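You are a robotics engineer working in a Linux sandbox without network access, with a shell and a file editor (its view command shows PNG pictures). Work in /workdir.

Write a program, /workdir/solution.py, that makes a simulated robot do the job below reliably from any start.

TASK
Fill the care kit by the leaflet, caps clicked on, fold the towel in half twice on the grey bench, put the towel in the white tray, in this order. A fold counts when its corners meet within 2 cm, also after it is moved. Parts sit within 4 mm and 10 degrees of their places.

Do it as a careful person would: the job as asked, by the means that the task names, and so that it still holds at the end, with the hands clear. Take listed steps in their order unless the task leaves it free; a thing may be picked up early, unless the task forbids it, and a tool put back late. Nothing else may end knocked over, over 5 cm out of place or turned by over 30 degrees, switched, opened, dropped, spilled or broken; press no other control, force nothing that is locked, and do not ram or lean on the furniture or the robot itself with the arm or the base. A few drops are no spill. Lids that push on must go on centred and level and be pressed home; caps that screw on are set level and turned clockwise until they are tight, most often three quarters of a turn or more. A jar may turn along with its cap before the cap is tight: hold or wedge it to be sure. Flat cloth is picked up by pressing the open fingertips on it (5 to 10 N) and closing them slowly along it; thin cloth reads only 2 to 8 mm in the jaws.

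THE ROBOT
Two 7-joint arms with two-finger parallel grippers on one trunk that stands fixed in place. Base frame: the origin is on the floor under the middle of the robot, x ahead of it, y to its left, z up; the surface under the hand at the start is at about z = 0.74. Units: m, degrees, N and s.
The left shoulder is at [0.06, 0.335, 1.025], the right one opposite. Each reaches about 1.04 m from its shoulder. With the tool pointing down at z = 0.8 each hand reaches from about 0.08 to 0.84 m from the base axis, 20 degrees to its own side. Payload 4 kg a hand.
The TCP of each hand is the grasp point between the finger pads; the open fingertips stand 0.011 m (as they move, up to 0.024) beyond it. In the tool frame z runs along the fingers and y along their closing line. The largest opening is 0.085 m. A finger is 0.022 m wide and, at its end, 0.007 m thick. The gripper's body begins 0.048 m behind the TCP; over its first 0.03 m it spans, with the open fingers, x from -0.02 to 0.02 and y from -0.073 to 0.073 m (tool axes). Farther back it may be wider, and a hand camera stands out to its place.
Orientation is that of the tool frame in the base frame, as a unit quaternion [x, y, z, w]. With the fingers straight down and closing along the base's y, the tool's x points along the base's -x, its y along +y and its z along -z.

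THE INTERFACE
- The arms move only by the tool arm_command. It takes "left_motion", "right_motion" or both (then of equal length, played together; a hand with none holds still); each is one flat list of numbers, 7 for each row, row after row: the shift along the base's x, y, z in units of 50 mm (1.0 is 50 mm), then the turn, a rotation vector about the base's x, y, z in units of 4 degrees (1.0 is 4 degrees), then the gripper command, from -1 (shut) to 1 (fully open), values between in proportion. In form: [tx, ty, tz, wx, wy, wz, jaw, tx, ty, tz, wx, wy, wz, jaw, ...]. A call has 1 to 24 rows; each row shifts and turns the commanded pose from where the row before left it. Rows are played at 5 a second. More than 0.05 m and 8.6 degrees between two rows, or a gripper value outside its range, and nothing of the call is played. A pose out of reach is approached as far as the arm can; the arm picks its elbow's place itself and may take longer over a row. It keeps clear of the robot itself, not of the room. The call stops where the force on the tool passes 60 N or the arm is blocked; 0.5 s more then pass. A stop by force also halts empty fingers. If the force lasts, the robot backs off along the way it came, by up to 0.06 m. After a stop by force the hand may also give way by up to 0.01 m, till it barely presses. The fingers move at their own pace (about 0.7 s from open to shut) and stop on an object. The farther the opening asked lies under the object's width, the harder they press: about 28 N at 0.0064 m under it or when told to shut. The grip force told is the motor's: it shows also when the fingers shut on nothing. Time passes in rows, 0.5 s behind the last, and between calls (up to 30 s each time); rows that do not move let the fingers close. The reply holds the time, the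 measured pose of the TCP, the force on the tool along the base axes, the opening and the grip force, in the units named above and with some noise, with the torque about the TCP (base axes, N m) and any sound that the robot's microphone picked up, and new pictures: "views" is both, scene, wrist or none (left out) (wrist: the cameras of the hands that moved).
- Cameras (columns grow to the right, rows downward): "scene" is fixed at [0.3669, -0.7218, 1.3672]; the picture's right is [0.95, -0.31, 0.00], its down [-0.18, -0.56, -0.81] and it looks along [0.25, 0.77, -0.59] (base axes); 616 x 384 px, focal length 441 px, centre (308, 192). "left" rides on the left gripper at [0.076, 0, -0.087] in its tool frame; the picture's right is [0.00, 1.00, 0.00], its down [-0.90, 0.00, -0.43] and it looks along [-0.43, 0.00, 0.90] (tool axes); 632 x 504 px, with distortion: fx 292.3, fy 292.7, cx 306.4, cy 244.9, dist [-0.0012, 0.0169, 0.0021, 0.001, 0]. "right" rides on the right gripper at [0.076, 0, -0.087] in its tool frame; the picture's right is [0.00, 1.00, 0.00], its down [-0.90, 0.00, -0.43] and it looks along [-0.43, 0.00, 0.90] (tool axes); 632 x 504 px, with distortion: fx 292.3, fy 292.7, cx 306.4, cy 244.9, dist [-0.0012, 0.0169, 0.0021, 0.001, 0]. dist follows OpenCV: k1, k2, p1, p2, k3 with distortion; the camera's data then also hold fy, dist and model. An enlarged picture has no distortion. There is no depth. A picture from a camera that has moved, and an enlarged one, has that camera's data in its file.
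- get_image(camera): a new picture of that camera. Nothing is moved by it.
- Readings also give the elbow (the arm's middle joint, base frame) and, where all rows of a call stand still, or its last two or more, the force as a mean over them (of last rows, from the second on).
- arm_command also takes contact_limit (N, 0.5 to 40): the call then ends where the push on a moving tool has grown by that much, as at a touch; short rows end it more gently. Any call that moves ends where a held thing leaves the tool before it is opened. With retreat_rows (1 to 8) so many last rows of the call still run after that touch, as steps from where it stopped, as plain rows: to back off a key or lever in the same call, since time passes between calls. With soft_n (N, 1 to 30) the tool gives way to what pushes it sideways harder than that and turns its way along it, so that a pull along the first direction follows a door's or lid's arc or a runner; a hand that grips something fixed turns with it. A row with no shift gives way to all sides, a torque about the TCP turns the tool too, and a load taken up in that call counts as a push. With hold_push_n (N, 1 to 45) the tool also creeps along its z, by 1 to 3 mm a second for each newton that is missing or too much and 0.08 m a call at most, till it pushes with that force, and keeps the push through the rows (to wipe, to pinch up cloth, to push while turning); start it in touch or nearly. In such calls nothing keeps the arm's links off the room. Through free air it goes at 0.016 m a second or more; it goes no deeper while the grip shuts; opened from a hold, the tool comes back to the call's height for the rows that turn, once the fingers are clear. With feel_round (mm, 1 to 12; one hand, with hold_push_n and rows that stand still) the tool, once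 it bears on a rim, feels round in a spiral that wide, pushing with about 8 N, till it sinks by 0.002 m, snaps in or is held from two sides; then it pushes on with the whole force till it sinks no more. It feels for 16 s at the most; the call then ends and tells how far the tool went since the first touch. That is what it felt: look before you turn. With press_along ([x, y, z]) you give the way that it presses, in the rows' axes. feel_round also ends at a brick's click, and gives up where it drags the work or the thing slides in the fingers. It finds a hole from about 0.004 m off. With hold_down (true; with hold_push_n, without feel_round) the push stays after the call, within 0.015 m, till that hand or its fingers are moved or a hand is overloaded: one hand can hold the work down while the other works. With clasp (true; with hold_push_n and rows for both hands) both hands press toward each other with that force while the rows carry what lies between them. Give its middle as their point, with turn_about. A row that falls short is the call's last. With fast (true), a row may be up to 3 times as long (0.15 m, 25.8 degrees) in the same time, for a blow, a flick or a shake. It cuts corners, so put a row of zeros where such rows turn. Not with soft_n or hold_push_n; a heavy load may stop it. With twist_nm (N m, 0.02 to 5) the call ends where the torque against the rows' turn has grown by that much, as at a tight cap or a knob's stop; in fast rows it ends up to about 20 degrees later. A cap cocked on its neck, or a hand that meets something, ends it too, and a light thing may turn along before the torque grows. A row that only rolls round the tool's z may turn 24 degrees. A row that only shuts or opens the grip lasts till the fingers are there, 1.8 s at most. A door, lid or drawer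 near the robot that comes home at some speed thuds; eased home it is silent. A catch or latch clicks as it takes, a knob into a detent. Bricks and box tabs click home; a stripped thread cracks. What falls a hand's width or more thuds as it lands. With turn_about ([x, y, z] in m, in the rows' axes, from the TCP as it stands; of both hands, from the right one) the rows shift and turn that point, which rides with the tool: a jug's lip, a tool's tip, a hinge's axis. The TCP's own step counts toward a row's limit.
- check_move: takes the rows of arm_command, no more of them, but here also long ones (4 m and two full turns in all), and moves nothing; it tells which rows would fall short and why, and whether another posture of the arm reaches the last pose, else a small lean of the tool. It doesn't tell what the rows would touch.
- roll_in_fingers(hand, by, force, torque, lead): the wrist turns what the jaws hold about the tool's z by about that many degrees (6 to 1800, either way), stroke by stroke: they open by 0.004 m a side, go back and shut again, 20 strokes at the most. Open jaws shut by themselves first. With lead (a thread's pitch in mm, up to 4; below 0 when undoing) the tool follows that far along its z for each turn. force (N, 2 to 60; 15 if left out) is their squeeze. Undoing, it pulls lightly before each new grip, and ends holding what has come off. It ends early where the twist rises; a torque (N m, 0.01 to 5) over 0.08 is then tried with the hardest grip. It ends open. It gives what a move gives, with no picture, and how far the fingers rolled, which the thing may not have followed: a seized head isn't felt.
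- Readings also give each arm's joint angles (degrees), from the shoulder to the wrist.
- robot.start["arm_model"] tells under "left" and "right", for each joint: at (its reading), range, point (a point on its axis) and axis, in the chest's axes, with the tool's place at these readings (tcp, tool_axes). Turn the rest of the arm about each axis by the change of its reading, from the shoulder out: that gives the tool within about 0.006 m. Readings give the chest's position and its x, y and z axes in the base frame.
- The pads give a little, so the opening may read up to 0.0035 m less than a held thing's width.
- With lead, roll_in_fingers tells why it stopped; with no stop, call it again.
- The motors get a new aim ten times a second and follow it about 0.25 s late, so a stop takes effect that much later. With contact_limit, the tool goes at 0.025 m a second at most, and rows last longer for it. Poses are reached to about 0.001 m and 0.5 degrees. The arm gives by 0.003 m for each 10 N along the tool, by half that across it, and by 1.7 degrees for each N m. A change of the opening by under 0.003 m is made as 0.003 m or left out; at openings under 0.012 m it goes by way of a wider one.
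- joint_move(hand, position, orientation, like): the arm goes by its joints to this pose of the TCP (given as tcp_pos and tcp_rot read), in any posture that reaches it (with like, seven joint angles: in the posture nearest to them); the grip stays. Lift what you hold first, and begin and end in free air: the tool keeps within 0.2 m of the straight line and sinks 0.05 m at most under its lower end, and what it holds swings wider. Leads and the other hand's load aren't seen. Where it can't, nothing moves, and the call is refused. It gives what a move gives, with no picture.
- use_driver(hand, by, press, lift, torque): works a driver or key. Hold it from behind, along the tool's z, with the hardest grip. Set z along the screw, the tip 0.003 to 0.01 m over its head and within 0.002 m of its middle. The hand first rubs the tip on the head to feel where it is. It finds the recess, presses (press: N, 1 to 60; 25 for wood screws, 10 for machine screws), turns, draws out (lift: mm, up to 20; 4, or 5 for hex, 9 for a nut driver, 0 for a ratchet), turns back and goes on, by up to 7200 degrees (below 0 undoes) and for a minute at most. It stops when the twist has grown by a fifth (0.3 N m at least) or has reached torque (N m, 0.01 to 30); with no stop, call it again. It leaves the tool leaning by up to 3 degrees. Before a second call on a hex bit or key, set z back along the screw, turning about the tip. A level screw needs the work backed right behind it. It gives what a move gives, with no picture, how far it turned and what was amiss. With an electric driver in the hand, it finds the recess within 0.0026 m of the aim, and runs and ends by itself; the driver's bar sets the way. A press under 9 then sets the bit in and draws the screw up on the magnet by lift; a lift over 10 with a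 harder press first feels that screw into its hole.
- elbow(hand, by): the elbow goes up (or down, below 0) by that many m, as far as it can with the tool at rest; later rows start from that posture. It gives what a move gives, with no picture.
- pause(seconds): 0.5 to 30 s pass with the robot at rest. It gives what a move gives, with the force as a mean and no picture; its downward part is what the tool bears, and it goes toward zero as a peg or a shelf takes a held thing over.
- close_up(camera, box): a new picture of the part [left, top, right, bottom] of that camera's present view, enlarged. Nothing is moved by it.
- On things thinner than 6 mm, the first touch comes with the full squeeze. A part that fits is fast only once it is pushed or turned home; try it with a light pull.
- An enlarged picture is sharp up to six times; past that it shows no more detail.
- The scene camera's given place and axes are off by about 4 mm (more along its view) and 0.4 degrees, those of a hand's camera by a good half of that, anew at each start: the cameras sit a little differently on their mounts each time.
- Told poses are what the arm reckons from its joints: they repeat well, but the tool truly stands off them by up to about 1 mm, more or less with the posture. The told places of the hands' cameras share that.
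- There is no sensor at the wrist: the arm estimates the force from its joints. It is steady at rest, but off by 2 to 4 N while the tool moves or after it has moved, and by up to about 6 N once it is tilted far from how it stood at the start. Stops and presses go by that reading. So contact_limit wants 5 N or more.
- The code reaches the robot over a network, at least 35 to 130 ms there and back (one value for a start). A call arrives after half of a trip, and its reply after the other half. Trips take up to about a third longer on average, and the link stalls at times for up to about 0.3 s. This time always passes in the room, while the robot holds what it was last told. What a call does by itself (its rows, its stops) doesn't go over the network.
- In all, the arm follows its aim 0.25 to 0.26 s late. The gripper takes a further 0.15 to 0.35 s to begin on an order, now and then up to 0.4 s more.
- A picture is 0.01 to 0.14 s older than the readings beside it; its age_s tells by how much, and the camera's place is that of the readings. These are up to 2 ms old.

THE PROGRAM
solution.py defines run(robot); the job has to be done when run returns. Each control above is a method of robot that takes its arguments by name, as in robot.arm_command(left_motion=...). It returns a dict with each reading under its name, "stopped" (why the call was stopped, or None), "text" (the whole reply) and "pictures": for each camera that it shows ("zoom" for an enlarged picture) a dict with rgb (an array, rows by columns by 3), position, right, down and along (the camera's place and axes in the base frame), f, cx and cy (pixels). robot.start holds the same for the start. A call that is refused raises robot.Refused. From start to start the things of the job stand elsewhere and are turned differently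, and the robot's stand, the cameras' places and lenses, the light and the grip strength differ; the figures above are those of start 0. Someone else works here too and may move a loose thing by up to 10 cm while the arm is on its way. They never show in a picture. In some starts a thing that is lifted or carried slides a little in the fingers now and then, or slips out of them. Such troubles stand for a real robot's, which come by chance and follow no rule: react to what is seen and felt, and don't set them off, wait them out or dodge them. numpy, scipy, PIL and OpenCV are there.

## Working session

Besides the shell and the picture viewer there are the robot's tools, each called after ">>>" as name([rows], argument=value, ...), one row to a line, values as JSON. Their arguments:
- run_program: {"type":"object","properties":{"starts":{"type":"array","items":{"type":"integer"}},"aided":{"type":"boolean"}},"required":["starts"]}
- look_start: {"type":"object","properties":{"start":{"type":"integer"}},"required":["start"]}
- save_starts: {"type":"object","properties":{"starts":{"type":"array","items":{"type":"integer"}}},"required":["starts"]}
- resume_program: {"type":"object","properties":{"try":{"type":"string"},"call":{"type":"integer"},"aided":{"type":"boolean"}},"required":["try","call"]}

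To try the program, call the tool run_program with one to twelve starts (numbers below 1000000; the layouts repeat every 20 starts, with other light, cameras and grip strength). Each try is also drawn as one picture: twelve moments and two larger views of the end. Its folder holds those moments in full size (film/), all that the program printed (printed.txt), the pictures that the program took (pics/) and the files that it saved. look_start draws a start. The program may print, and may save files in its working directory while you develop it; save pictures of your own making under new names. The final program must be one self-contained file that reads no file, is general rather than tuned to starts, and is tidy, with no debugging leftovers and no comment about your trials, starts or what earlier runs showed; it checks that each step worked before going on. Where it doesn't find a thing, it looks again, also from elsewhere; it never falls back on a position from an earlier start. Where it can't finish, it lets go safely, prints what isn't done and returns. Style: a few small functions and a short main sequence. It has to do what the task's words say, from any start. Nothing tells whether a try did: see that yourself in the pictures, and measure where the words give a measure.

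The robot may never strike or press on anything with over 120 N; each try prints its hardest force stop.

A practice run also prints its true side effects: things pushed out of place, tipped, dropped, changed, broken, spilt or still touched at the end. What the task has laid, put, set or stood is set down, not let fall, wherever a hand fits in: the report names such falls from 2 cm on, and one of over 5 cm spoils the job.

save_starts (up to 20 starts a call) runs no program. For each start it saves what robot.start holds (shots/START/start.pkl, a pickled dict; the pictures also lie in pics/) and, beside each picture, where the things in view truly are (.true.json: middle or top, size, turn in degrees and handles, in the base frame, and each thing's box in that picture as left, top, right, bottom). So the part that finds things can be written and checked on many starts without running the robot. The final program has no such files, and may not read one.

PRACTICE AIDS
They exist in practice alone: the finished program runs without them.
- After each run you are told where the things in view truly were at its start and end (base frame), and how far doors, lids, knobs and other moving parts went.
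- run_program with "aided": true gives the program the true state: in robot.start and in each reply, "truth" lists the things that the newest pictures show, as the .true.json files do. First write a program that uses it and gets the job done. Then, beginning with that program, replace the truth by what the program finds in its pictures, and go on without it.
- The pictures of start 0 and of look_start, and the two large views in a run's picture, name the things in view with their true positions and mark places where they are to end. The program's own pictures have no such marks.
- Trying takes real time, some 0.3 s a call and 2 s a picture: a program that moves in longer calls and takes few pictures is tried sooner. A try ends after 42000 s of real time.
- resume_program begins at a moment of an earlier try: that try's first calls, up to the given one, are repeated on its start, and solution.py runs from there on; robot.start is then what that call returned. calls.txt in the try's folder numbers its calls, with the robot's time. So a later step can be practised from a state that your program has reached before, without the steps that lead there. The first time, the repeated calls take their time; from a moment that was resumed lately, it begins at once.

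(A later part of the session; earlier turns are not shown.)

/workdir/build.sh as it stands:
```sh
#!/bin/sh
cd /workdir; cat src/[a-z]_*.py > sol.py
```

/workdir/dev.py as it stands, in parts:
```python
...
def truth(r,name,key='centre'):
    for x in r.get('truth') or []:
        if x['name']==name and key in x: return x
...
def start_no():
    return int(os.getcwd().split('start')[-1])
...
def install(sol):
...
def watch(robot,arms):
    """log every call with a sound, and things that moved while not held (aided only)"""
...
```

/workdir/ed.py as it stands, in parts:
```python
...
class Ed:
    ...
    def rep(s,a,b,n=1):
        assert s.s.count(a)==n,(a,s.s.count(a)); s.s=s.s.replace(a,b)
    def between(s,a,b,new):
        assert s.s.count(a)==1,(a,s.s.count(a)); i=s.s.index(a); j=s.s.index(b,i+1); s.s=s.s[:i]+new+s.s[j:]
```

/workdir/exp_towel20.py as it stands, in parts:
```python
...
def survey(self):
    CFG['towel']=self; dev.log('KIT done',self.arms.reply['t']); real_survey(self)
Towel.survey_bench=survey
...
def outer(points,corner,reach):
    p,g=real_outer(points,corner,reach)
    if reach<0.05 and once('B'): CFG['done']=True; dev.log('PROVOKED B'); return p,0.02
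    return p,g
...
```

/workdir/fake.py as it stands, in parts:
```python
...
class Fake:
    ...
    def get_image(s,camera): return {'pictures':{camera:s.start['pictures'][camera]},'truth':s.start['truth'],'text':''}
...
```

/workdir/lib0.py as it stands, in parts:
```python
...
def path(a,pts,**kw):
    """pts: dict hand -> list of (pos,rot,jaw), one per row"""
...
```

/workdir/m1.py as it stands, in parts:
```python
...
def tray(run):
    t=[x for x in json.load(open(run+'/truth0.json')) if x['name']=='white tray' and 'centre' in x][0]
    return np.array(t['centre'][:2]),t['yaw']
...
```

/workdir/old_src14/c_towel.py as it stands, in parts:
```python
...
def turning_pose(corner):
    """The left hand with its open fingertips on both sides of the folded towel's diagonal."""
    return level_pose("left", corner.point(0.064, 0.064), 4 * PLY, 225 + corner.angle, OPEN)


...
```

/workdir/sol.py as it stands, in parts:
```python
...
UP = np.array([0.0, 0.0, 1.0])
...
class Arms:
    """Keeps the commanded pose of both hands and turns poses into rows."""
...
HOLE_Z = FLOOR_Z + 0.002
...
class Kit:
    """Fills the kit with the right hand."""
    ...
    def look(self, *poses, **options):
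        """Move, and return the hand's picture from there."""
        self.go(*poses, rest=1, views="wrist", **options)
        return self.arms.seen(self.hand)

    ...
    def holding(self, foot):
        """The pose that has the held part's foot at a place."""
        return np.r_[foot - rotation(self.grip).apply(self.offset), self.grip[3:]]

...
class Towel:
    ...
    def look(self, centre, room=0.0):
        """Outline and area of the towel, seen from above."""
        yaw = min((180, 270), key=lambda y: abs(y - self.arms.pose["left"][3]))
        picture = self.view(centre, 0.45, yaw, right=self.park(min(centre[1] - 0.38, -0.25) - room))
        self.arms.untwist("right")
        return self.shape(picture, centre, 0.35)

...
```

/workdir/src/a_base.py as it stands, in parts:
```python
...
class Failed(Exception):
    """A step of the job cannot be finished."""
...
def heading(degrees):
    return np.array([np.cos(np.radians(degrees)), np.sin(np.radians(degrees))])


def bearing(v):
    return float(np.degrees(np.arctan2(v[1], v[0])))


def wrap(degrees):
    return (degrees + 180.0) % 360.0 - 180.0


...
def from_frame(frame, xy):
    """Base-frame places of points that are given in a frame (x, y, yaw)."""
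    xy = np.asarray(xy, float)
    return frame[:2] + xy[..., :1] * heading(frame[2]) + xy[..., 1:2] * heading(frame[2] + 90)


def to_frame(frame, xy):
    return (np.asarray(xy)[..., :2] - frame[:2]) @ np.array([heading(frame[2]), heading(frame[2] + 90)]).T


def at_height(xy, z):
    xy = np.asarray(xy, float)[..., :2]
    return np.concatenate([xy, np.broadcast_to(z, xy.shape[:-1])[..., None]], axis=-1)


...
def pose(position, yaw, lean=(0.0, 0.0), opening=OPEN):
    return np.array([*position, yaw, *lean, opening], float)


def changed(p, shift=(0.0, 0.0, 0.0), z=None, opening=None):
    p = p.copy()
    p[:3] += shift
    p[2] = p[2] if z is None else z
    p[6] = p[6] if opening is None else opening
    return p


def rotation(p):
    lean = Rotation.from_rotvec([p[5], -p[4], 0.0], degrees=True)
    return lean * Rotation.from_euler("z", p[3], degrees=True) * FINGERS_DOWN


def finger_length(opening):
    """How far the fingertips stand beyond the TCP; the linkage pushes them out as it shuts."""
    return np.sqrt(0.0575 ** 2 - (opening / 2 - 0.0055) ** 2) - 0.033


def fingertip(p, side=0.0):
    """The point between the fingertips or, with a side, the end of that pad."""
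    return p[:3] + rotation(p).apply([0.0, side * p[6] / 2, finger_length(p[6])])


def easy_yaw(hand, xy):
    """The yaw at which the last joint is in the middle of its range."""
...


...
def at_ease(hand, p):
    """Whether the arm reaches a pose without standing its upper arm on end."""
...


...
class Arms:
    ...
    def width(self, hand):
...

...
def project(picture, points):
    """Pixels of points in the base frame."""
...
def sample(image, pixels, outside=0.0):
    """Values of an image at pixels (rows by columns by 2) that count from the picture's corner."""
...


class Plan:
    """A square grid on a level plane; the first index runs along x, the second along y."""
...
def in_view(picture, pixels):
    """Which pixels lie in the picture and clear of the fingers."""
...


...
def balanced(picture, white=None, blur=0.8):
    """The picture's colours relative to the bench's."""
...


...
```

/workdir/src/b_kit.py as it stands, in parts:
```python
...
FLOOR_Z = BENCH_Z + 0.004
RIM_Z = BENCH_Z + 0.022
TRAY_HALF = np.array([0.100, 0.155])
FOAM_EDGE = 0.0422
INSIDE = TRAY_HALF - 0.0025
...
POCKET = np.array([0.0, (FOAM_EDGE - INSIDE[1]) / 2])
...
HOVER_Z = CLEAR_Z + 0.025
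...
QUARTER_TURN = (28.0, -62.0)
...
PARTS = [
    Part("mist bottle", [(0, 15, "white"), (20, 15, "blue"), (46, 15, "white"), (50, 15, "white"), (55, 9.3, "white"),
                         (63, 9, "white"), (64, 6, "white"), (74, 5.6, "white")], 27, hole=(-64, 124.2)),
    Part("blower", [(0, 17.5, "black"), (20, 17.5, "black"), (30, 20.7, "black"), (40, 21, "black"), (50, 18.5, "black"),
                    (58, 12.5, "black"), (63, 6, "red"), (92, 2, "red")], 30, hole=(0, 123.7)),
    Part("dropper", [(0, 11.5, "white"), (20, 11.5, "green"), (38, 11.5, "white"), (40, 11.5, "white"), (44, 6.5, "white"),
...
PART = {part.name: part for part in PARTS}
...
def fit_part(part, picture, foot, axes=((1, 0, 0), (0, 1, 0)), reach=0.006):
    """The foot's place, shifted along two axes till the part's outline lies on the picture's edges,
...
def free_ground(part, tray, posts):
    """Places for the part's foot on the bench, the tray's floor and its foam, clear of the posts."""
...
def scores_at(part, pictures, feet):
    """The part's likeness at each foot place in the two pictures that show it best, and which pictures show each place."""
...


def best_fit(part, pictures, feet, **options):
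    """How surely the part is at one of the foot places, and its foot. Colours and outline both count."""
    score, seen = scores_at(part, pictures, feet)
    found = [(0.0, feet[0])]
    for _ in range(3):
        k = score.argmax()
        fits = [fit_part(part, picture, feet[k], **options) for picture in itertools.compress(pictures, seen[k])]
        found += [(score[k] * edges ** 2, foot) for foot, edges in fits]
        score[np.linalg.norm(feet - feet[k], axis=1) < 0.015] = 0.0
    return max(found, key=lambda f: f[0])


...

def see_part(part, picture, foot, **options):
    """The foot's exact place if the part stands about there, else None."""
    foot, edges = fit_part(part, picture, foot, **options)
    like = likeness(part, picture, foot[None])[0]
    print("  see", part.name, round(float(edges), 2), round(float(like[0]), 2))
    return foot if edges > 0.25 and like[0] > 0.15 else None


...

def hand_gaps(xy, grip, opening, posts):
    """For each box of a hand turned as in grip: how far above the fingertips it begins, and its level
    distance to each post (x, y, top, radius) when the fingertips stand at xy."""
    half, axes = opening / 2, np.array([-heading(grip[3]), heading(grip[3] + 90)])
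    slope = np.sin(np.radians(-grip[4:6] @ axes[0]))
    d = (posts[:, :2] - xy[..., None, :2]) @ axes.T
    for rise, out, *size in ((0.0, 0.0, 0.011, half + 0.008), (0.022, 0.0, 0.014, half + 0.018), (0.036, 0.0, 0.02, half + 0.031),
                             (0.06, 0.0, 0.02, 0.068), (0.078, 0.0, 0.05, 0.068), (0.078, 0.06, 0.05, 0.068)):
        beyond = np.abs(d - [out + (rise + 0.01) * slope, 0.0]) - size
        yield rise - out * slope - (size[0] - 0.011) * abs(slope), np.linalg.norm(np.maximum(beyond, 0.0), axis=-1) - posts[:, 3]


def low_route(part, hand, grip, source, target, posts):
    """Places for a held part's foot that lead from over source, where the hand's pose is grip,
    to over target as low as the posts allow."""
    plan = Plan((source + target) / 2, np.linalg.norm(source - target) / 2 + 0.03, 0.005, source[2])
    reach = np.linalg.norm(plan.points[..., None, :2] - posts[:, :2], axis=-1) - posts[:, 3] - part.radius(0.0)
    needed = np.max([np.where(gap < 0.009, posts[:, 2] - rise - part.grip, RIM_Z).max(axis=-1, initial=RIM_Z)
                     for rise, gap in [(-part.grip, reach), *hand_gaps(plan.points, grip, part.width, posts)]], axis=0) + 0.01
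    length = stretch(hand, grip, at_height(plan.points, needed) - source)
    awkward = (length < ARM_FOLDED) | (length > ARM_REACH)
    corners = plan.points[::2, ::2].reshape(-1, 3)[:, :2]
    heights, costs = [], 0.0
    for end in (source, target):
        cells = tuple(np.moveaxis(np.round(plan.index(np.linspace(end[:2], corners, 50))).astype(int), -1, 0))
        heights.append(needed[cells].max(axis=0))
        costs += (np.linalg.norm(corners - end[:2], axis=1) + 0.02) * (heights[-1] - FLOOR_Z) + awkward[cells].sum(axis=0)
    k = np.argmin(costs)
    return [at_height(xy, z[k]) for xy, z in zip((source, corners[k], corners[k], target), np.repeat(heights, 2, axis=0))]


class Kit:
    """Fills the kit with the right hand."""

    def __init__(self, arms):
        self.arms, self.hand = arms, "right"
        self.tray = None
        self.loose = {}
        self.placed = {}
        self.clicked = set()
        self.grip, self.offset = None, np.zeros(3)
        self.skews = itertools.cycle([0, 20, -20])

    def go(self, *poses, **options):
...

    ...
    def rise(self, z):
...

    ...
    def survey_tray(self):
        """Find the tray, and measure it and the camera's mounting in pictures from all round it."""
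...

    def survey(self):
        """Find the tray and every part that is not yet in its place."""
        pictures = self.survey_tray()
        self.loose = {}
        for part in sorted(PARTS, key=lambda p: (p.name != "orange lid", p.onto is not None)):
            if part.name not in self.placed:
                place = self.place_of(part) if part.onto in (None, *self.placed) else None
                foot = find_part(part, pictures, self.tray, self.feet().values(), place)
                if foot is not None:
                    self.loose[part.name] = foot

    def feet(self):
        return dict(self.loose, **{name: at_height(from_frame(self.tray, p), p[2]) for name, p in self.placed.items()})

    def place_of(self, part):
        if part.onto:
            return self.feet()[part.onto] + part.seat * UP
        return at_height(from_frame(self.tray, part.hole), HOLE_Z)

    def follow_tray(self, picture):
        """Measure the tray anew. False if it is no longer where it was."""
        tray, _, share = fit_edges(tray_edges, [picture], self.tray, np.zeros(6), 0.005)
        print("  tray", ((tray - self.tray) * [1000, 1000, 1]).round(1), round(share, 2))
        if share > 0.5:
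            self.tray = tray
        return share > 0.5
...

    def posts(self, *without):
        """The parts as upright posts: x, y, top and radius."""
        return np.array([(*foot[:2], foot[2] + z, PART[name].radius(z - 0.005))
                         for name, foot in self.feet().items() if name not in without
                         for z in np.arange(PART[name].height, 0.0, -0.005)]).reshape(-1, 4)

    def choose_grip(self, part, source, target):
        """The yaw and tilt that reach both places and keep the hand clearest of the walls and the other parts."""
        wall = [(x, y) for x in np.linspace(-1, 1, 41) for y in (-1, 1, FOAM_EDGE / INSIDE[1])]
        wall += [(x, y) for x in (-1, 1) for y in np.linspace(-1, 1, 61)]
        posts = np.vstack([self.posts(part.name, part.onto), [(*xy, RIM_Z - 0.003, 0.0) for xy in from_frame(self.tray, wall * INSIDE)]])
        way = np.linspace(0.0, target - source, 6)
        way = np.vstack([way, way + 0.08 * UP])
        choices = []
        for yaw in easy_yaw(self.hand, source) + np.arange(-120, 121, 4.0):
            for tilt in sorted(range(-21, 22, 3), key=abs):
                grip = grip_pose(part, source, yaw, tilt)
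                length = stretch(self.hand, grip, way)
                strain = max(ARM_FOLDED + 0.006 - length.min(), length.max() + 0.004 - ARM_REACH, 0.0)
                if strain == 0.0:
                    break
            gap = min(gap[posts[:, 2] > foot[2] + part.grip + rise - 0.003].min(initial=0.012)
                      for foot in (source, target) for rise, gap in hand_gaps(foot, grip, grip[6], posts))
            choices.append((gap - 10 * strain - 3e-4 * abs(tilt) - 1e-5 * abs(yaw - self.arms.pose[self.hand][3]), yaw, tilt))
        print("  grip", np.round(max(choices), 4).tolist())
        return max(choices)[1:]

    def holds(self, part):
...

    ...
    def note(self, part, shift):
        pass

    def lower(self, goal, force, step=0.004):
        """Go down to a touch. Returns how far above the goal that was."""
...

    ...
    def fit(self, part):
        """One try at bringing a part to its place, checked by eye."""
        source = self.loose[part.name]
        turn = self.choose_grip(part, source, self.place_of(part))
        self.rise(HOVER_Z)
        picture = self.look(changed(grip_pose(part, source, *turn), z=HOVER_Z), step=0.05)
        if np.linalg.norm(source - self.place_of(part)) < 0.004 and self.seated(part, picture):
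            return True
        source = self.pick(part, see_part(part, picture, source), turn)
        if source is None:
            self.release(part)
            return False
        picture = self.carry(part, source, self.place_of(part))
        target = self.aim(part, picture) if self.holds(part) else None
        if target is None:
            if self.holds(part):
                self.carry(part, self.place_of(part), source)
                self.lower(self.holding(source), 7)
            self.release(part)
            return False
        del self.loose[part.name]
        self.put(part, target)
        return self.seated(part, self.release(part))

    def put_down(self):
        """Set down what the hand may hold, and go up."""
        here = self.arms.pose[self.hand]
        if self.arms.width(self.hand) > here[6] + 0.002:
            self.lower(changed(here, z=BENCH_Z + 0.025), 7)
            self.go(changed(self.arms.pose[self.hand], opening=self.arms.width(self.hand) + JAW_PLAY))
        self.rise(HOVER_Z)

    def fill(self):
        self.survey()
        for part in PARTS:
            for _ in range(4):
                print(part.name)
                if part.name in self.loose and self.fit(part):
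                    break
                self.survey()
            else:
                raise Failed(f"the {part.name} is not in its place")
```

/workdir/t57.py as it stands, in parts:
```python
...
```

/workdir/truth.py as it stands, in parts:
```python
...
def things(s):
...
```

```bash
cd /workdir && cat > /tmp/e3.py <<'E'
import sys; sys.path.insert(0,'/workdir')
from ed import Ed
with Ed('/workdir/src/b_kit.py') as e:
    e.between('def best_fit(','def see_part(','''def find_standing(part, pictures, feet):
    """How surely the part stands at one of the foot places, and its foot. Colours and outline both count."""
    score, seen = scores_at(part, pictures, feet)
    found = [(0.0, feet[0])]
    for _ in range(3):
        k = score.argmax()
        fits = [fit_part(part, picture, feet[k]) for picture in itertools.compress(pictures, seen[k])]
        found += [(score[k] * edges ** 2, foot) for foot, edges in fits]
        score[np.linalg.norm(feet - feet[k], axis=1) < 0.015] = 0.0
    return max(found, key=lambda f: f[0])


def find_lying(part, pictures, ground):
    """How surely the part lies on the ground somewhere, its foot and the way to its top.
    For each way, the pictures are turned so that it would stand in them."""
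    places = ground[::2] + part.radius(0.0) * UP
    marked = sum(sample(picture["maps"][part.mark], project(picture, places[:, None]))[:, 0] for picture in pictures)
    places = places[marked >= min(1.0, marked.max())]
    band = np.mean([part.rings[k:k + 2, 0] for k, colour in enumerate(part.colours) if colour == part.mark and k + 1 < len(part.rings)])
    guesses, found = [], [(0.0, None, None)]
    for angle in range(0, 360 if part.hole is not None else 180, 5):
        turn = Rotation.from_euler("yz", [90, angle], degrees=True)
        turned = [dict(p, **{key: turn.inv().apply(p[key]) for key in ("position", "right", "down", "along")}) for p in pictures]
        feet = turn.inv().apply(places) - band * UP
        score, seen = scores_at(part, turned, feet)
        guesses.append((score.max(), turn, feet[score.argmax()], list(itertools.compress(turned, seen[score.argmax()]))))
    for score, turn, guess, turned in sorted(guesses, key=lambda g: -g[0])[:20]:
        fits = [fit_part(part, picture, guess, axes=np.eye(3)[1:]) for picture in turned]
        found += [(score * edges ** 2, turn.apply(foot), turn.apply(UP)) for foot, edges in fits]
    return max(found, key=lambda f: f[0])


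def shows_hollow(part, pictures, foot):
    """Whether the upper face of a cap is lit as unevenly as its inside is."""
    face = foot + [at_height(share * part.rings[-1, 1] * heading(np.arange(0, 360, 30)).T, part.height) for share in (0.2, 0.5, 0.8)]
    spreads = [np.log(sample(balanced(picture).sum(axis=2), project(picture, face))).std()
               for picture in pictures if in_view(picture, project(picture, face)).all()]
    print("  hollow", part.name, np.round(spreads, 3).tolist())
    return min(spreads, default=0.0) > 0.035


''')
    e.between('def hand_gaps(','def low_route(','''def turning_pose(part, middle, level, yaw, tilt):
    """The pose that grips a part a little past its middle, with the fingers clear of the level below."""
    p = pose(middle, yaw, tilt * heading(yaw), part.width + 0.008)
    p[:3] += (0.005 - finger_length(part.width)) * rotation(p).apply(UP)
    return changed(p, max(level + 0.002 + 0.011 * abs(np.sin(np.radians(tilt))) - fingertip(p)[2], 0.0) * UP)


def hand_boxes(opening):
    """The hand as boxes without an upper end: how far above the fingertips each begins, its middle along x, its half sizes."""
    half = opening / 2
    return ((0.0, 0.0, 0.011, half + 0.008), (0.022, 0.0, 0.014, half + 0.018), (0.036, 0.0, 0.02, half + 0.031),
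            (0.06, 0.0, 0.02, 0.068), (0.078, 0.0, 0.05, 0.068), (0.078, 0.06, 0.05, 0.068))


def hand_gaps(xy, grip, opening, posts):
    """For each box of a nearly upright hand turned as in grip: how far above the fingertips it begins, and its level
    distance to each post (x, y, top, radius) when the fingertips stand at xy."""
    axes = np.array([-heading(grip[3]), heading(grip[3] + 90)])
    slope = np.sin(np.radians(-grip[4:6] @ axes[0]))
    d = (posts[:, :2] - xy[..., None, :2]) @ axes.T
    for rise, out, *size in hand_boxes(opening):
        beyond = np.abs(d - [out + (rise + 0.01) * slope, 0.0]) - size
        yield rise - out * slope - (size[0] - 0.011) * abs(slope), np.linalg.norm(np.maximum(beyond, 0.0), axis=-1) - posts[:, 3]


def hand_room(p, posts):
    """The distance from the hand in any pose to each of the posts' tops."""
    d = rotation(p).inv().apply(posts[:, :3] - fingertip(p))
    return np.min([np.linalg.norm(np.maximum(np.c_[np.abs(d[:, :2] - [out, 0.0]) - size, d[:, 2] + rise], 0.0), axis=1)
                   for rise, out, *size in hand_boxes(p[6])], axis=0) - posts[:, 3]


''')
    e.rep('''    """Fills the kit with the right hand."""
''','''    """Fills the kit with the right hand. A part is loose (its foot), fallen (its foot and the way to its top)
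    or placed (its foot in the tray's frame)."""
''')
    e.rep('''        self.loose = {}
        self.placed = {}
''','''        self.loose, self.fallen, self.placed = {}, {}, {}
''')
    e.between('    def survey(self):','    def feet(self):','''    def survey(self):
        """Find the tray and every part that is not yet in its place. One that has moved in the tray may have fallen."""
        before = {name: to_frame(self.tray, foot) for name, foot in self.loose.items()}
        first, pictures = self.tray is None, self.survey_tray()
        self.loose, self.fallen = {}, {}
        for part in sorted(PARTS, key=lambda p: (p.name != "orange lid", p.onto is not None)):
            if part.name in self.placed:
                continue
            feet = ground = free_ground(part, self.tray, self.posts())
            if part.onto in (None, *self.placed):
                place = self.place_of(part)
                feet = np.vstack([feet[np.linalg.norm(feet[:, :2] - place[:2], axis=1) > 0.004], place])
            worth, foot = find_standing(part, pictures, feet)
            moved = not first and np.linalg.norm(before.get(part.name, 9.0) - to_frame(self.tray, foot)) > 0.003
            rival, *lying = find_lying(part, pictures, ground) if moved or worth < 0.03 else (0.0,)
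            print("  found", part.name, round(float(worth), 3), round(float(rival), 3))
            if rival > max(worth, 0.03):
                self.fallen[part.name] = lying
            elif worth > 0.03 and moved and part.onto and shows_hollow(part, pictures, foot):
                self.fallen[part.name] = foot + part.height * UP, -UP
            elif worth > 0.03:
                self.loose[part.name] = foot
        self.note(None, pictures)

''')
    e.between('    def posts(self','    def choose_grip(','''    def posts(self, *without):
        """The parts as upright posts: x, y, top and radius."""
        posts = []
        for name, (foot, axis) in dict(self.fallen, **{name: (foot, UP) for name, foot in self.feet().items()}).items():
            for z in np.arange(PART[name].height, 0.0, -0.005) if name not in without else ():
                radius = PART[name].radius(z - 0.005)
                posts.append((*foot + z * axis + radius * np.linalg.norm(axis[:2]) * UP, radius))
        return np.reshape(posts, (-1, 4))

    def obstacles(self, *without):
        """The parts, the tray's walls and the foam's edge as posts."""
        wall = [(x, y) for x in np.linspace(-1, 1, 41) for y in (-1, 1, FOAM_EDGE / INSIDE[1])]
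        wall += [(x, y) for x in (-1, 1) for y in np.linspace(-1, 1, 61)]
        return np.vstack([self.posts(*without), [(*xy, RIM_Z - 0.003, 0.0) for xy in from_frame(self.tray, wall * INSIDE)]])

''')
    e.rep('''        wall = [(x, y) for x in np.linspace(-1, 1, 41) for y in (-1, 1, FOAM_EDGE / INSIDE[1])]
        wall += [(x, y) for x in (-1, 1) for y in np.linspace(-1, 1, 61)]
        posts = np.vstack([self.posts(part.name, part.onto), [(*xy, RIM_Z - 0.003, 0.0) for xy in from_frame(self.tray, wall * INSIDE)]])
        way = np.linspace(0.0, target - source, 6)
''','''        posts, way = self.obstacles(part.name, part.onto), np.linspace(0.0, target - source, 6)
''')
    e.rep('''        source = self.loose[part.name]
        turn =''','''        source, others = self.loose[part.name], self.posts(part.name, part.onto)
        if (np.linalg.norm(others[:, :2] - self.place_of(part)[:2], axis=1) < others[:, 3] + part.width / 2).any():
            return False
        turn =''')
    e.rep('''    def put_down(self):
        """Set down what the hand may hold''','''    def choose_lane(self, part):
        """The place in the tray's empty part and the yaw with most room to turn a part up, or None.
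        The hand keeps out of the space beyond the tray, where the leaflet stands."""
        posts, lanes = self.obstacles(part.name), []
        far = self.tray[0] + np.abs(heading(self.tray[2])) @ TRAY_HALF + 0.03
        for xy in from_frame(self.tray, POCKET + Plan((0, 0), 0.06, 0.02, 0.0).points[..., :2].reshape(-1, 2)):
            for yaw in easy_yaw(self.hand, xy) + np.arange(-105, 106, 15):
                poses = [turning_pose(part, at_height(xy, FLOOR_Z), FLOOR_Z, yaw, tilt) for tilt in (*QUARTER_TURN, -20)]
                if all(at_ease(self.hand, changed(p, up * UP)) for p in poses for up in (0.0, 0.09)) \\
                        and xy[0] + max(0.27 * heading(yaw)[0], -0.14 * heading(yaw)[0]) < far:
                    line = xy + np.outer(np.linspace(-1, 1, 7) * (part.height - part.middle), heading(yaw))
                    room = min(np.min([hand_room(p, posts) for p in poses]), 0.015,
                               np.min(np.linalg.norm(posts[:, :2] - line[:, None], axis=-1) - posts[:, 3]) - part.width / 2)
                    lanes.append((room - 2e-5 * abs(yaw - easy_yaw(self.hand, xy)), xy, yaw))
        room, xy, yaw = max(lanes, key=lambda lane: lane[0], default=(0.0, None, None))
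        print("  lane", round(room, 4), xy, yaw)
        return (xy, yaw) if room > 0.002 else None

    def roll_aside(self, part, middle, way):
        """Roll a lying part a little with the shut fingertips."""
        yaw = easy_yaw(self.hand, middle) + wrap(2 * (bearing(way) - easy_yaw(self.hand, middle))) / 2
        top = pose(middle - 0.006 * way + (part.width / 2 + finger_length(0.0)) * UP, yaw, opening=0.0)
        self.go(changed(top, z=HOVER_Z), changed(top, 0.02 * UP), step=0.03)
        self.lower(top, 5)
        self.go(changed(self.arms.pose[self.hand], 0.028 * way), step=0.006)

    def shift(self, part, grip, middle, end, lift):
        """Grip a part by its middle, bring that to an end (place, yaw and tilt) and let go. Returns whether the part was held."""
        arms, (place, yaw, tilt) = self.arms, end
        self.go(grip, step=0.01, contact_limit=10)
        if not arms.reply["stopped"]:
            self.go(changed(grip, opening=part.width - 0.007))
        if self.holds(part):
            goal = pose(place, yaw, tilt * heading(yaw), part.width - 0.007)
            goal[:3] -= (rotation(goal) * rotation(grip).inv()).apply(middle - grip[:3])
            self.go(changed(arms.pose[self.hand], lift * UP), changed(goal, lift * UP), changed(goal, 0.012 * UP), step=0.025)
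            self.lower(goal, 6)
        held = self.holds(part)
        print("  shift", held, round(arms.width(self.hand) - part.width, 4))
        self.go(changed(arms.pose[self.hand], opening=grip[6]))
        return held

    def stand_up(self, part):
        """Bring a fallen part to a free lane, and turn it up there by a quarter turn or, if it is upside down, by two."""
        (foot, axis), lane, level = self.fallen[part.name], self.choose_lane(part), part.radius(0.0)
        if lane is None:
            return
        xy, yaw = lane
        middle, posts = foot + part.middle * axis, self.obstacles(part.name)
        heights = [part.height - part.middle, level, part.middle][-3 if axis[2] < -0.5 else -2:]
        yaws = sorted(easy_yaw(self.hand, middle) + np.arange(-95, 96, 2.0), key=lambda y: abs(y - yaw))
        grips = [turning_pose(part, middle, middle[2] - heights[0], y, 0.0) for y in yaws if abs(heading(y + 90) @ axis[:2]) < 0.02]
        grip = max(grips, key=lambda p: min(hand_room(p, posts).min(), 0.004))
        self.rise(HOVER_Z)
        if hand_room(grip, posts).min() <= 0.0 and axis[2] > -0.5:
            way = np.cross(axis, UP)
            return self.roll_aside(part, middle, max((way, -way), key=lambda w: hand_room(changed(grip, 0.012 * w), posts).min()))
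        self.go(changed(grip, z=HOVER_Z), changed(grip, 0.03 * UP), step=0.04)
        places = [at_height(xy, FLOOR_Z + height) for height in heights]
        start, end = QUARTER_TURN[::1 if axis[:2] @ heading(grip[3]) < 0.5 else -1]
        held = self.shift(part, grip, middle, (places[0], yaw, 0.0), 0.11)
        for low, high in zip(places, places[1:]):
            grip = turning_pose(part, low, FLOOR_Z, yaw, start)
            if held:
                self.go(changed(self.arms.pose[self.hand], 0.008 * UP), changed(grip, 0.008 * UP), step=0.02)
                held = self.shift(part, grip, low, (high, yaw, end), 0.05)
        here = self.arms.pose[self.hand]
        back = changed(here, -0.04 * rotation(here).apply(UP))
        self.go(back, changed(back, z=HOVER_Z), step=0.02)

    def put_down(self):
        """Set down what the hand may hold''')
    e.between('    def fill(self):','                raise Failed(f"the {part.name} is not in its place")','''    def fill(self):
        """Place the parts in turn. One that has fallen, or did not go in, waits for the others."""
        tries = collections.Counter()
        self.survey()
        while missing := [part for part in PARTS if part.name not in self.placed and part.onto in (None, *self.placed)]:
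            part = min(missing, key=lambda p: tries[p.name] + 1.5 * (p.name not in self.loose))
            tries[part.name] += 1
            print(part.name)
            if tries[part.name] > 7:
@@''')
    e.rep('''@@                raise Failed(f"the {part.name} is not in its place")''','''                raise Failed(f"the {part.name} is not in its place")
            if part.name in self.fallen:
                self.stand_up(part)
            if part.name not in self.loose or not self.fit(part):
                self.survey()''')
E
python3 /tmp/e3.py && ./build.sh && tail -25 src/b_kit.py && cat fake.py | head -80 && cat kd.py | head -20; python3 --version
```

```text
        back = changed(here, -0.04 * rotation(here).apply(UP))
        self.go(back, changed(back, z=HOVER_Z), step=0.02)

    def put_down(self):
        """Set down what the hand may hold, and go up."""
        here = self.arms.pose[self.hand]
        if self.arms.width(self.hand) > here[6] + 0.002:
            self.lower(changed(here, z=BENCH_Z + 0.025), 7)
            self.go(changed(self.arms.pose[self.hand], opening=self.arms.width(self.hand) + JAW_PLAY))
        self.rise(HOVER_Z)

    def fill(self):
        """Place the parts in turn. One that has fallen, or did not go in, waits for the others."""
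        tries = collections.Counter()
        self.survey()
        while missing := [part for part in PARTS if part.name not in self.placed and part.onto in (None, *self.placed)]:
            part = min(missing, key=lambda p: tries[p.name] + 1.5 * (p.name not in self.loose))
            tries[part.name] += 1
            print(part.name)
            if tries[part.name] > 7:
                raise Failed(f"the {part.name} is not in its place")
            if part.name in self.fallen:
                self.stand_up(part)
            if part.name not in self.loose or not self.fit(part):
                self.survey()
"""Kinematic stand-in for smoke tests: python3 fake.py START"""
import sys,os,pickle,json,runpy,numpy as np,copy
from scipy.spatial.transform import Rotation as R
class Fake:
    class Refused(Exception): pass
    def __init__(s,n):
        s.start=pickle.load(open(f'/workdir/shots/{n}/start.pkl','rb'))
        s.start['truth']=[t for c in('scene','left','right') for t in json.load(open(f'/workdir/shots/{n}/pics/000_{c}.true.json'))['things']]
        s.r={k:v for k,v in s.start.items() if k!='arm_model'}; s.r['stopped']=None; s.n=0
    def arm_command(s,**k):
        r=dict(s.r); s.n+=1
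        for h in('left','right'):
            if h+'_motion' not in k: continue
            rows=np.array(k[h+'_motion']).reshape(-1,7); assert 1<=len(rows)<=24
            lim=3 if k.get('fast') else 1
            p=np.array(r[h+'_tcp_pos']); q=R.from_quat(r[h+'_tcp_rot'])
            for w in rows:
                assert np.linalg.norm(w[:3])<=lim*1.0001 and np.linalg.norm(w[3:6])*4<=lim*8.6 and abs(w[6])<=1,w
                p=p+w[:3]*.05; q=R.from_rotvec(w[3:6]*4,degrees=True)*q
            r[h+'_tcp_pos']=p.round(4).tolist(); r[h+'_tcp_rot']=q.as_quat().tolist(); r[h+'_gripper_width']=max((w[6]+1)/2*.085,.0016)
        r['t']+=len(rows)*.2+.5; s.r=r; return r
    def check_move(s,**k):
        for h in('left','right'):
            if h+'_motion' in k: assert len(k[h+'_motion'])<=24*7
        return {'text':'every row is in reach'}
    def joint_move(s,hand,position,orientation,like):
        s.r=dict(s.r); s.r[hand+'_tcp_pos']=position; s.r[hand+'_tcp_rot']=orientation; return s.r
    def pause(s,seconds): return s.r
    def elbow(s,**k): return s.r
    def get_image(s,camera): return {'pictures':{camera:s.start['pictures'][camera]},'truth':s.start['truth'],'text':''}
    def close_up(s,camera,box): return {'pictures':{'zoom':s.start['pictures'][camera]},'truth':s.start['truth'],'text':''}
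if __name__=='__main__':
    n=int(sys.argv[1]); os.makedirs(f'/tmp/fake_start{n}',exist_ok=True); os.chdir(f'/tmp/fake_start{n}')
    f=Fake(n); runpy.run_path('/workdir/solution.py')['run'](f); print('calls',f.n,'t',f.r['t'])
import json,glob,numpy as np,dev
NAMES={'dropper':'anti-fog dropper','blower':'black dust blower','mist bottle':'lens mist bottle','swab tube':'yellow swab tube','brush':'purple lens brush','grease pot':'seal grease pot','purple cap':'purple brush cap','orange lid':'orange grease lid','green cap':'green dropper cap','blue cap':'blue mist cap'}
def data(run):
    fs=sorted(glob.glob(run+'/pics/*_right.png'))[1:]
    M=[json.loads(l) for l in open(run+'/meta.jsonl') if l.strip()]
    assert len(fs)==len(M),(len(fs),len(M))
    for f,m in zip(fs,M):
        T={t['name']:t for t in m['truth'] if 'centre' in t}
        m['foot']={n:np.array([*T[k]['centre'][:2],T[k]['foot_top_z'][0]]) for n,k in NAMES.items() if k in T}
        m['tray']=np.array([*T['white tray']['centre'][:2],T['white tray']['yaw']]) if 'white tray' in T else None
        m['file']=f
    return M
Python 3.13.15
```

```bash
cd /workdir && for d in runs/077_start33[2-9]; do grep -h "^END\|^look" $d/log.txt | sed -n '1p;$p' | awk '{printf "%s %s %s %s %s | ", $1,$2,$3,$4,$5}'; stat -c '%y' $d/log.txt | cut -c12-19; done
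cat > exp_kit20.py <<'E'
import sys; sys.path.insert(0,'/workdir')
import os, sol, dev, json, pickle, glob, copy, kd
from sol import *
dev.install(sol)
CFG={}; TRUE={}
mm=lambda v:(np.asarray(v)*1000).round().astype(int).tolist()
def kitnote(self,part,pictures):
    if part is not None: return
    for n,k in kd.NAMES.items():
        t=TRUE.get(k)
        if not t or n in self.placed: continue
        if n in self.fallen:
            f,a=self.fallen[n]; dev.log('  STATE',n,'fallen',mm(f+a*PART[n].height/2),round(bearing(a)) if a[2]>-.5 else 'inv','true',mm(t['centre']),t['yaw'],t['tilt'])
        elif t['tilt']>10 or n not in self.loose: dev.log('  STATE',n,'WRONG','loose' if n in self.loose else 'missing','true',mm(t['centre']),t['yaw'],t['tilt'])
    pickle.dump(dict(pictures=[{k:v for k,v in p.items() if k!='maps'} for p in pictures],tray=self.tray,true=dict(TRUE),placed=dict(self.placed),loose=dict(self.loose),fallen=dict(self.fallen)),open(f"survey_{len(glob.glob('survey_*')):02d}.pkl",'wb'))
Kit.note=kitnote
real_carry,real_fit,real_shift=Kit.carry,Kit.fit,Kit.shift
def carry(self,part,source,target):
    if CFG['drop'].pop(part.name,None) is None: return real_carry(self,part,source,target)
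    rng=CFG['rng']; route=low_route(part,self.hand,self.holding(source),source,target,self.posts(part.name))
    share=rng.uniform(0.1,0.8); mid=route[0]+share*(route[-1]-route[0]); mid[2]=max(p[2] for p in route)+0.02
    p=self.holding(mid); p[4:6]=-rng.uniform(32,50)*heading(p[3])
    self.go(self.holding(at_height(source,mid[2])),p,step=0.03); self.go(changed(self.arms.pose['right'],opening=part.width+0.02),rest=2)
    dev.log('PROVOKED drop',part.name,mm(mid))
    return self.look(changed(self.holding(mid),z=HOVER_Z,opening=part.width-0.007))
def fit(self,part):
    if CFG['invert'].pop(part.name,None) is None: return real_fit(self,part)
    dev.log('PROVOKED invert',part.name)
    self.fallen[part.name]=self.loose.pop(part.name)+part.height*UP,-UP; self.stand_up(part); return False
def shift(self,part,grip,middle,end,lift):
    r=real_shift(self,part,grip,middle,end,lift)
    t=dev.truth(self.arms.robot.get_image(camera='scene'),kd.NAMES[part.name]) if os.environ.get('LOOK') else None
    dev.log('   shifted',mm(end[0]),end[1:],'above',mm(fingertip(self.arms.pose['right'])[2]-FLOOR_Z),self.arms.reply['t'])
    return r
Kit.carry,Kit.fit,Kit.shift=carry,fit,shift
def stop(*a): dev.log('KIT done',a[0].arms.reply['t'])
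sol.fold_and_stow=stop
BASES=[p.name for p in PARTS if not p.onto]; CAPS=[p.name for p in PARTS if p.onto]
def run(robot):
    dev.watch(robot,None); cmd=robot.arm_command; n=dev.start_no(); TRUE.clear()
    def arm_command(**k):
        r=cmd(**k); TRUE.update({t['name']:t for t in r.get('truth') or [] if 'centre' in t}); return r
    robot.arm_command=arm_command
    CFG.update(rng=np.random.default_rng(n),drop={BASES[n%6]:1,BASES[(n+3-n//6%2)%6]:1,CAPS[n%4]:1},invert={CAPS[(n+1)%4]:1} if n%2==0 else {})
    sol.run(robot)
E
cat > t58.py <<'E'
"""offline: stand_up on the stored surveys with the kinematic stand-in"""
import os,sys; sys.path.insert(0,'/workdir')
from t57 import *
import fake, builtins
sol.print=builtins.print
for d,n,placed in(('070_start329',9,['mist bottle','blower','dropper','swab tube']),('061_start267',7,['mist bottle'])):
    tray,pics=survey(d,-1); arms=Arms(fake.Fake(n)); kit=Kit(arms); kit.tray=tray
    kit.placed={k:np.r_[PART[k].hole,HOLE_Z] for k in placed}; kit.survey_tray=lambda:pics
    t=time.time(); kit.survey(); print(time.time()-t,kit.fallen)
    kit.holds=lambda part:True
    play=arms.play
    def p(paths,**o):
        print('    ',len(paths['right']),np.round(fingertip(paths['right'][-1]),3),paths['right'][-1][3:].round(3),o); return play(paths,**o)
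    arms.play=p
    for name in list(kit.fallen):
        t=time.time(); kit.stand_up(PART[name]); print(name,time.time()-t)
    kit.loose={}
    for name in list(kit.fallen):
        t=time.time(); kit.stand_up(PART[name]); print(name,time.time()-t)
E
python3 t58.py
```

```text
look area 0.0222 t271.4 real477 | END t618.0 real2421 stop=None |l | 03:09:18
look area 0.0236 t285.9 real475 | END t635.6 real2368 stop=None |l | 03:08:25
look area 0.0216 t259.6 real470 | END t610.9 real2314 stop=None |l | 03:06:55
look area 0.0220 t264.8 real471 | END t619.9 real2447 stop=None |l | 03:09:44
look area 0.0223 t266.8 real463 | END t778.5 real3132 stop=None |l | 03:20:26
look area 0.0222 t275.2 real502 | END t618.4 real2416 stop=None |l | 03:09:07
look area 0.0226 t263.8 real469 | END t611.0 real2434 stop=None |l | 03:09:27
look area 0.0226 t266.3 real479 | END t619.8 real2374 stop=None |l | 03:07:54
  found orange lid 0.454 0.17
  hollow orange lid [0.013000000268220901, 0.014000000432133675, 0.010999999940395355, 0.014999999664723873]
  found brush 0.007 0.145
  found grease pot 0.168 0.018
  found purple cap 0.422 0.147
  hollow purple cap [0.04100000113248825, 0.017000000923871994, 0.02199999988079071, 0.02500000037252903]
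  found green cap 0.453 0.185
  hollow green cap [0.04600000008940697, 0.014000000432133675, 0.024000000208616257]
  found blue cap 0.469 0.275
  hollow blue cap [0.019999999552965164, 0.010999999940395355, 0.009999999776482582, 0.008999999612569809]
23.625133752822876 {'brush': [array([ 0.52370142, -0.15573432,  0.754     ]), array([9.96194698e-01, 8.71557427e-02, 1.11022302e-16])]}
  lane -0.0009 [ 0.53323213 -0.18768385] 167.29125382684754
brush 0.5824580192565918
  lane 0.0041 [ 0.48714546 -0.090339  ] 179.8032812339627
     23 [ 0.547 -0.154  0.779] [1.85425e+02 0.00000e+00 0.00000e+00 2.80000e-02] {}
     3 [ 0.547 -0.154  0.749] [1.85425e+02 0.00000e+00 0.00000e+00 2.80000e-02] {'contact_limit': 10}
     1 [ 0.547 -0.154  0.749] [1.85425e+02 0.00000e+00 0.00000e+00 1.30000e-02] {}
     13 [ 0.487 -0.09   0.761] [1.79803e+02 0.00000e+00 0.00000e+00 1.30000e-02] {}
     5 [ 0.487 -0.09   0.743] [1.79803e+02 0.00000e+00 0.00000e+00 1.30000e-02] {'contact_limit': 6}
  shift True -0.007
     1 [ 0.487 -0.09   0.743] [1.79803e+02 0.00000e+00 0.00000e+00 2.80000e-02] {}
     5 [ 0.485 -0.09   0.759] [ 1.79803e+02 -2.80000e+01  9.60000e-02  2.80000e-02] {}
     1 [ 0.485 -0.09   0.751] [ 1.79803e+02 -2.80000e+01  9.60000e-02  2.80000e-02] {'contact_limit': 10}
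     1 [ 0.485 -0.09   0.751] [ 1.79803e+02 -2.80000e+01  9.60000e-02  1.30000e-02] {}
     15 [ 0.491 -0.09   0.777] [ 1.79803e+02  6.20000e+01 -2.13000e-01  1.30000e-02] {}
     5 [ 0.491 -0.09   0.759] [ 1.79803e+02  6.20000e+01 -2.13000e-01  1.30000e-02] {'contact_limit': 6}
  shift True -0.007
     1 [ 0.49  -0.09   0.759] [ 1.79803e+02  6.20000e+01 -2.13000e-01  2.80000e-02] {}
     7 [ 0.455 -0.09   0.866] [ 1.79803e+02  6.20000e+01 -2.13000e-01  2.80000e-02] {}
brush 0.6362040042877197
  found orange lid 0.483 0.289
  hollow orange lid [0.007000000216066837, 0.009999999776482582, 0.004999999888241291, 0.010999999940395355]
  found blower 0.012 0.274
  found dropper 0.22 0.052
  found swab tube 0.022 0.242
  found brush 0.082 0.017
  found grease pot 0.172 0.008
  found purple cap 0.449 0.381
  hollow purple cap [0.01600000075995922, 0.009999999776482582, 0.014000000432133675, 0.017999999225139618, 0.00800000037997961]
  found green cap 0.474 0.322
  hollow green cap [0.035999998450279236, 0.017000000923871994, 0.013000000268220901, 0.014999999664723873, 0.03200000151991844]
  found blue cap 0.444 0.36
  hollow blue cap [0.009999999776482582, 0.008999999612569809, 0.017000000923871994]
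39.7347846031189 {'blower': [array([ 0.62944812, -0.43776745,  0.765     ]), array([-1.73648178e-01,  9.84807753e-01,  5.55111512e-17])], 'swab tube': [array([ 0.65521858, -0.41239484,  0.757     ]), array([5.00000000e-01, 8.66025404e-01, 1.66533454e-16])]}
  lane -0.011 [ 0.61845369 -0.44286792] 259.0676840962501
blower 0.3376290798187256
  lane -0.013 [ 0.685799   -0.50172885] 240.08148028583727
swab tube 0.32714104652404785
  lane -0.0043 [ 0.63277119 -0.46726073] 211.9975225846392
blower 0.3390188217163086
  lane 0.0001 [ 0.69083665 -0.4823737 ] 241.85060512810242
swab tube 0.33463406562805176
```

```bash
cd /workdir && python3 - <<'E'
from ed import Ed
with Ed('/workdir/src/b_kit.py') as e:
    e.rep('(0.078, 0.0, 0.05, 0.068), (0.078, 0.06, 0.05, 0.068))','(0.095, 0.0, 0.04, 0.068), (0.078, 0.06, 0.05, 0.068))')
    e.rep('''        posts, lanes = self.obstacles(part.name), []
''','''        posts, lanes, low = self.obstacles(part.name), [], min(part.width / 2, part.height - part.middle)
''')
    e.rep('at_height(xy, FLOOR_Z), FLOOR_Z, yaw, tilt)','at_height(xy, FLOOR_Z + low), FLOOR_Z, yaw, tilt)')
    e.rep('np.round(spreads, 3).tolist()','[round(float(s), 3) for s in spreads]')
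E
./build.sh; cat > t59.py <<'E'
"""lane room for every layout with the kit full but for one base and its cap"""
import os,sys; sys.path.insert(0,'/workdir')
from sol import *
import sol, fake, kd
from truth import things
L=[]; sol.print=lambda *a:L.append(a)
for n in range(20):
    T=things(n); tr=T['white tray']
    for yaw in (tr['yaw'],tr['yaw']+180):
        f=np.r_[tr['centre'][:2],yaw]
        if to_frame(f,T['blue mist cap']['centre'])[1]<0: tray=f
    out=[]
    for name in('blower','mist bottle','brush','orange lid'):
        kit=Kit(Arms(fake.Fake(n))); kit.tray=tray
        for p in PARTS:
            if p.name==name: continue
            if p.onto==name: kit.loose[p.name]=at_height(np.array(T[kd.NAMES[p.name]]['centre']),FLOOR_Z)
            else: kit.placed[p.name]=np.r_[(PART[p.onto] if p.onto else p).hole,HOLE_Z+p.seat]
        kit.choose_lane(PART[name]); _,room,xy,yaw=L[-1]
        out.append((round(room*1000),None if yaw is None else round(yaw)))
    print(n,out)
E
python3 t59.py; python3 t58.py | grep -v found | grep -v hollow | tail -36
```

```text
0 [(13, 183), (12, 165), (10, 167), (12, 169)]
1 [(9, 212), (0, 135), (5, 212), (5, 135)]
2 [(13, 159), (8, 160), (3, 85), (7, 160)]
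3 [(7, 194), (5, 114), (3, 194), (12, 129)]
4 [(2, 122), (5, 107), (1, 258), (12, 121)]
5 [(12, 110), (12, 82), (11, 265), (14, 105)]
6 [(13, 157), (9, 160), (11, 156), (14, 154)]
7 [(12, 95), (9, 82), (11, 264), (14, 92)]
8 [(3, 204), (-3, 223), (-1, 201), (4, 211)]
9 [(13, 174), (11, 175), (6, 175), (9, 175)]
10 [(13, 191), (-1, 195), (9, 195), (12, 195)]
11 [(6, 138), (4, 293), (2, 80), (5, 134)]
12 [(12, 253), (11, 257), (11, 96), (14, 245)]
13 [(12, 110), (11, 272), (11, 93), (14, 251)]
14 [(9, 150), (6, 150), (3, 91), (5, 151)]
15 [(4, 144), (1, 144), (2, 101), (4, 144)]
16 [(13, 239), (7, 221), (5, 221), (14, 226)]
17 [(13, 188), (9, 207), (12, 225), (14, 208)]
18 [(7, 136), (3, 136), (5, 136), (14, 148)]
19 [(3, 121), (3, 118), (3, 121), (14, 118)]
24.823257446289062 {'brush': [array([ 0.52370142, -0.15573432,  0.754     ]), array([9.96194698e-01, 8.71557427e-02, 1.11022302e-16])]}
  lane -0.0009 [ 0.53323213 -0.18768385] 167.29125382684754
brush 0.6267437934875488
  lane 0.0091 [ 0.50957252 -0.12903043] 174.6146638986581
     23 [ 0.547 -0.154  0.779] [1.85425e+02 0.00000e+00 0.00000e+00 2.80000e-02] {}
     3 [ 0.547 -0.154  0.749] [1.85425e+02 0.00000e+00 0.00000e+00 2.80000e-02] {'contact_limit': 10}
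     1 [ 0.547 -0.154  0.749] [1.85425e+02 0.00000e+00 0.00000e+00 1.30000e-02] {}
     11 [ 0.51  -0.129  0.761] [1.74615e+02 0.00000e+00 0.00000e+00 1.30000e-02] {}
     5 [ 0.51  -0.129  0.743] [1.74615e+02 0.00000e+00 0.00000e+00 1.30000e-02] {'contact_limit': 6}
  shift True -0.007
     1 [ 0.51  -0.129  0.743] [1.74615e+02 0.00000e+00 0.00000e+00 2.80000e-02] {}
     5 [ 0.507 -0.129  0.759] [ 1.74615e+02 -2.78760e+01  2.62800e+00  2.80000e-02] {}
     1 [ 0.507 -0.129  0.751] [ 1.74615e+02 -2.78760e+01  2.62800e+00  2.80000e-02] {'contact_limit': 10}
     1 [ 0.507 -0.129  0.751] [ 1.74615e+02 -2.78760e+01  2.62800e+00  1.30000e-02] {}
     15 [ 0.513 -0.129  0.777] [ 1.74615e+02  6.17260e+01 -5.81900e+00  1.30000e-02] {}
     5 [ 0.513 -0.129  0.759] [ 1.74615e+02  6.17260e+01 -5.81900e+00  1.30000e-02] {'contact_limit': 6}
  shift True -0.007
     1 [ 0.512 -0.129  0.759] [ 1.74615e+02  6.17260e+01 -5.81900e+00  2.80000e-02] {}
     7 [ 0.477 -0.126  0.866] [ 1.74615e+02  6.17260e+01 -5.81900e+00  2.80000e-02] {}
brush 0.6694469451904297
40.98979663848877 {'blower': [array([ 0.62944812, -0.43776745,  0.765     ]), array([-1.73648178e-01,  9.84807753e-01,  5.55111512e-17])], 'swab tube': [array([ 0.65521858, -0.41239484,  0.757     ]), array([5.00000000e-01, 8.66025404e-01, 1.66533454e-16])]}
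  lane -0.0089 [ 0.61845369 -0.44286792] 259.0676840962501
blower 0.3413574695587158
  lane -0.013 [ 0.685799   -0.50172885] 240.08148028583727
swab tube 0.34017515182495117
  lane -0.0001 [ 0.69587431 -0.46301854] 243.61698958922415
blower 0.3363361358642578
  lane 0.0016 [ 0.69587431 -0.46301854] 243.61698958922415
swab tube 0.34751248359680176
```

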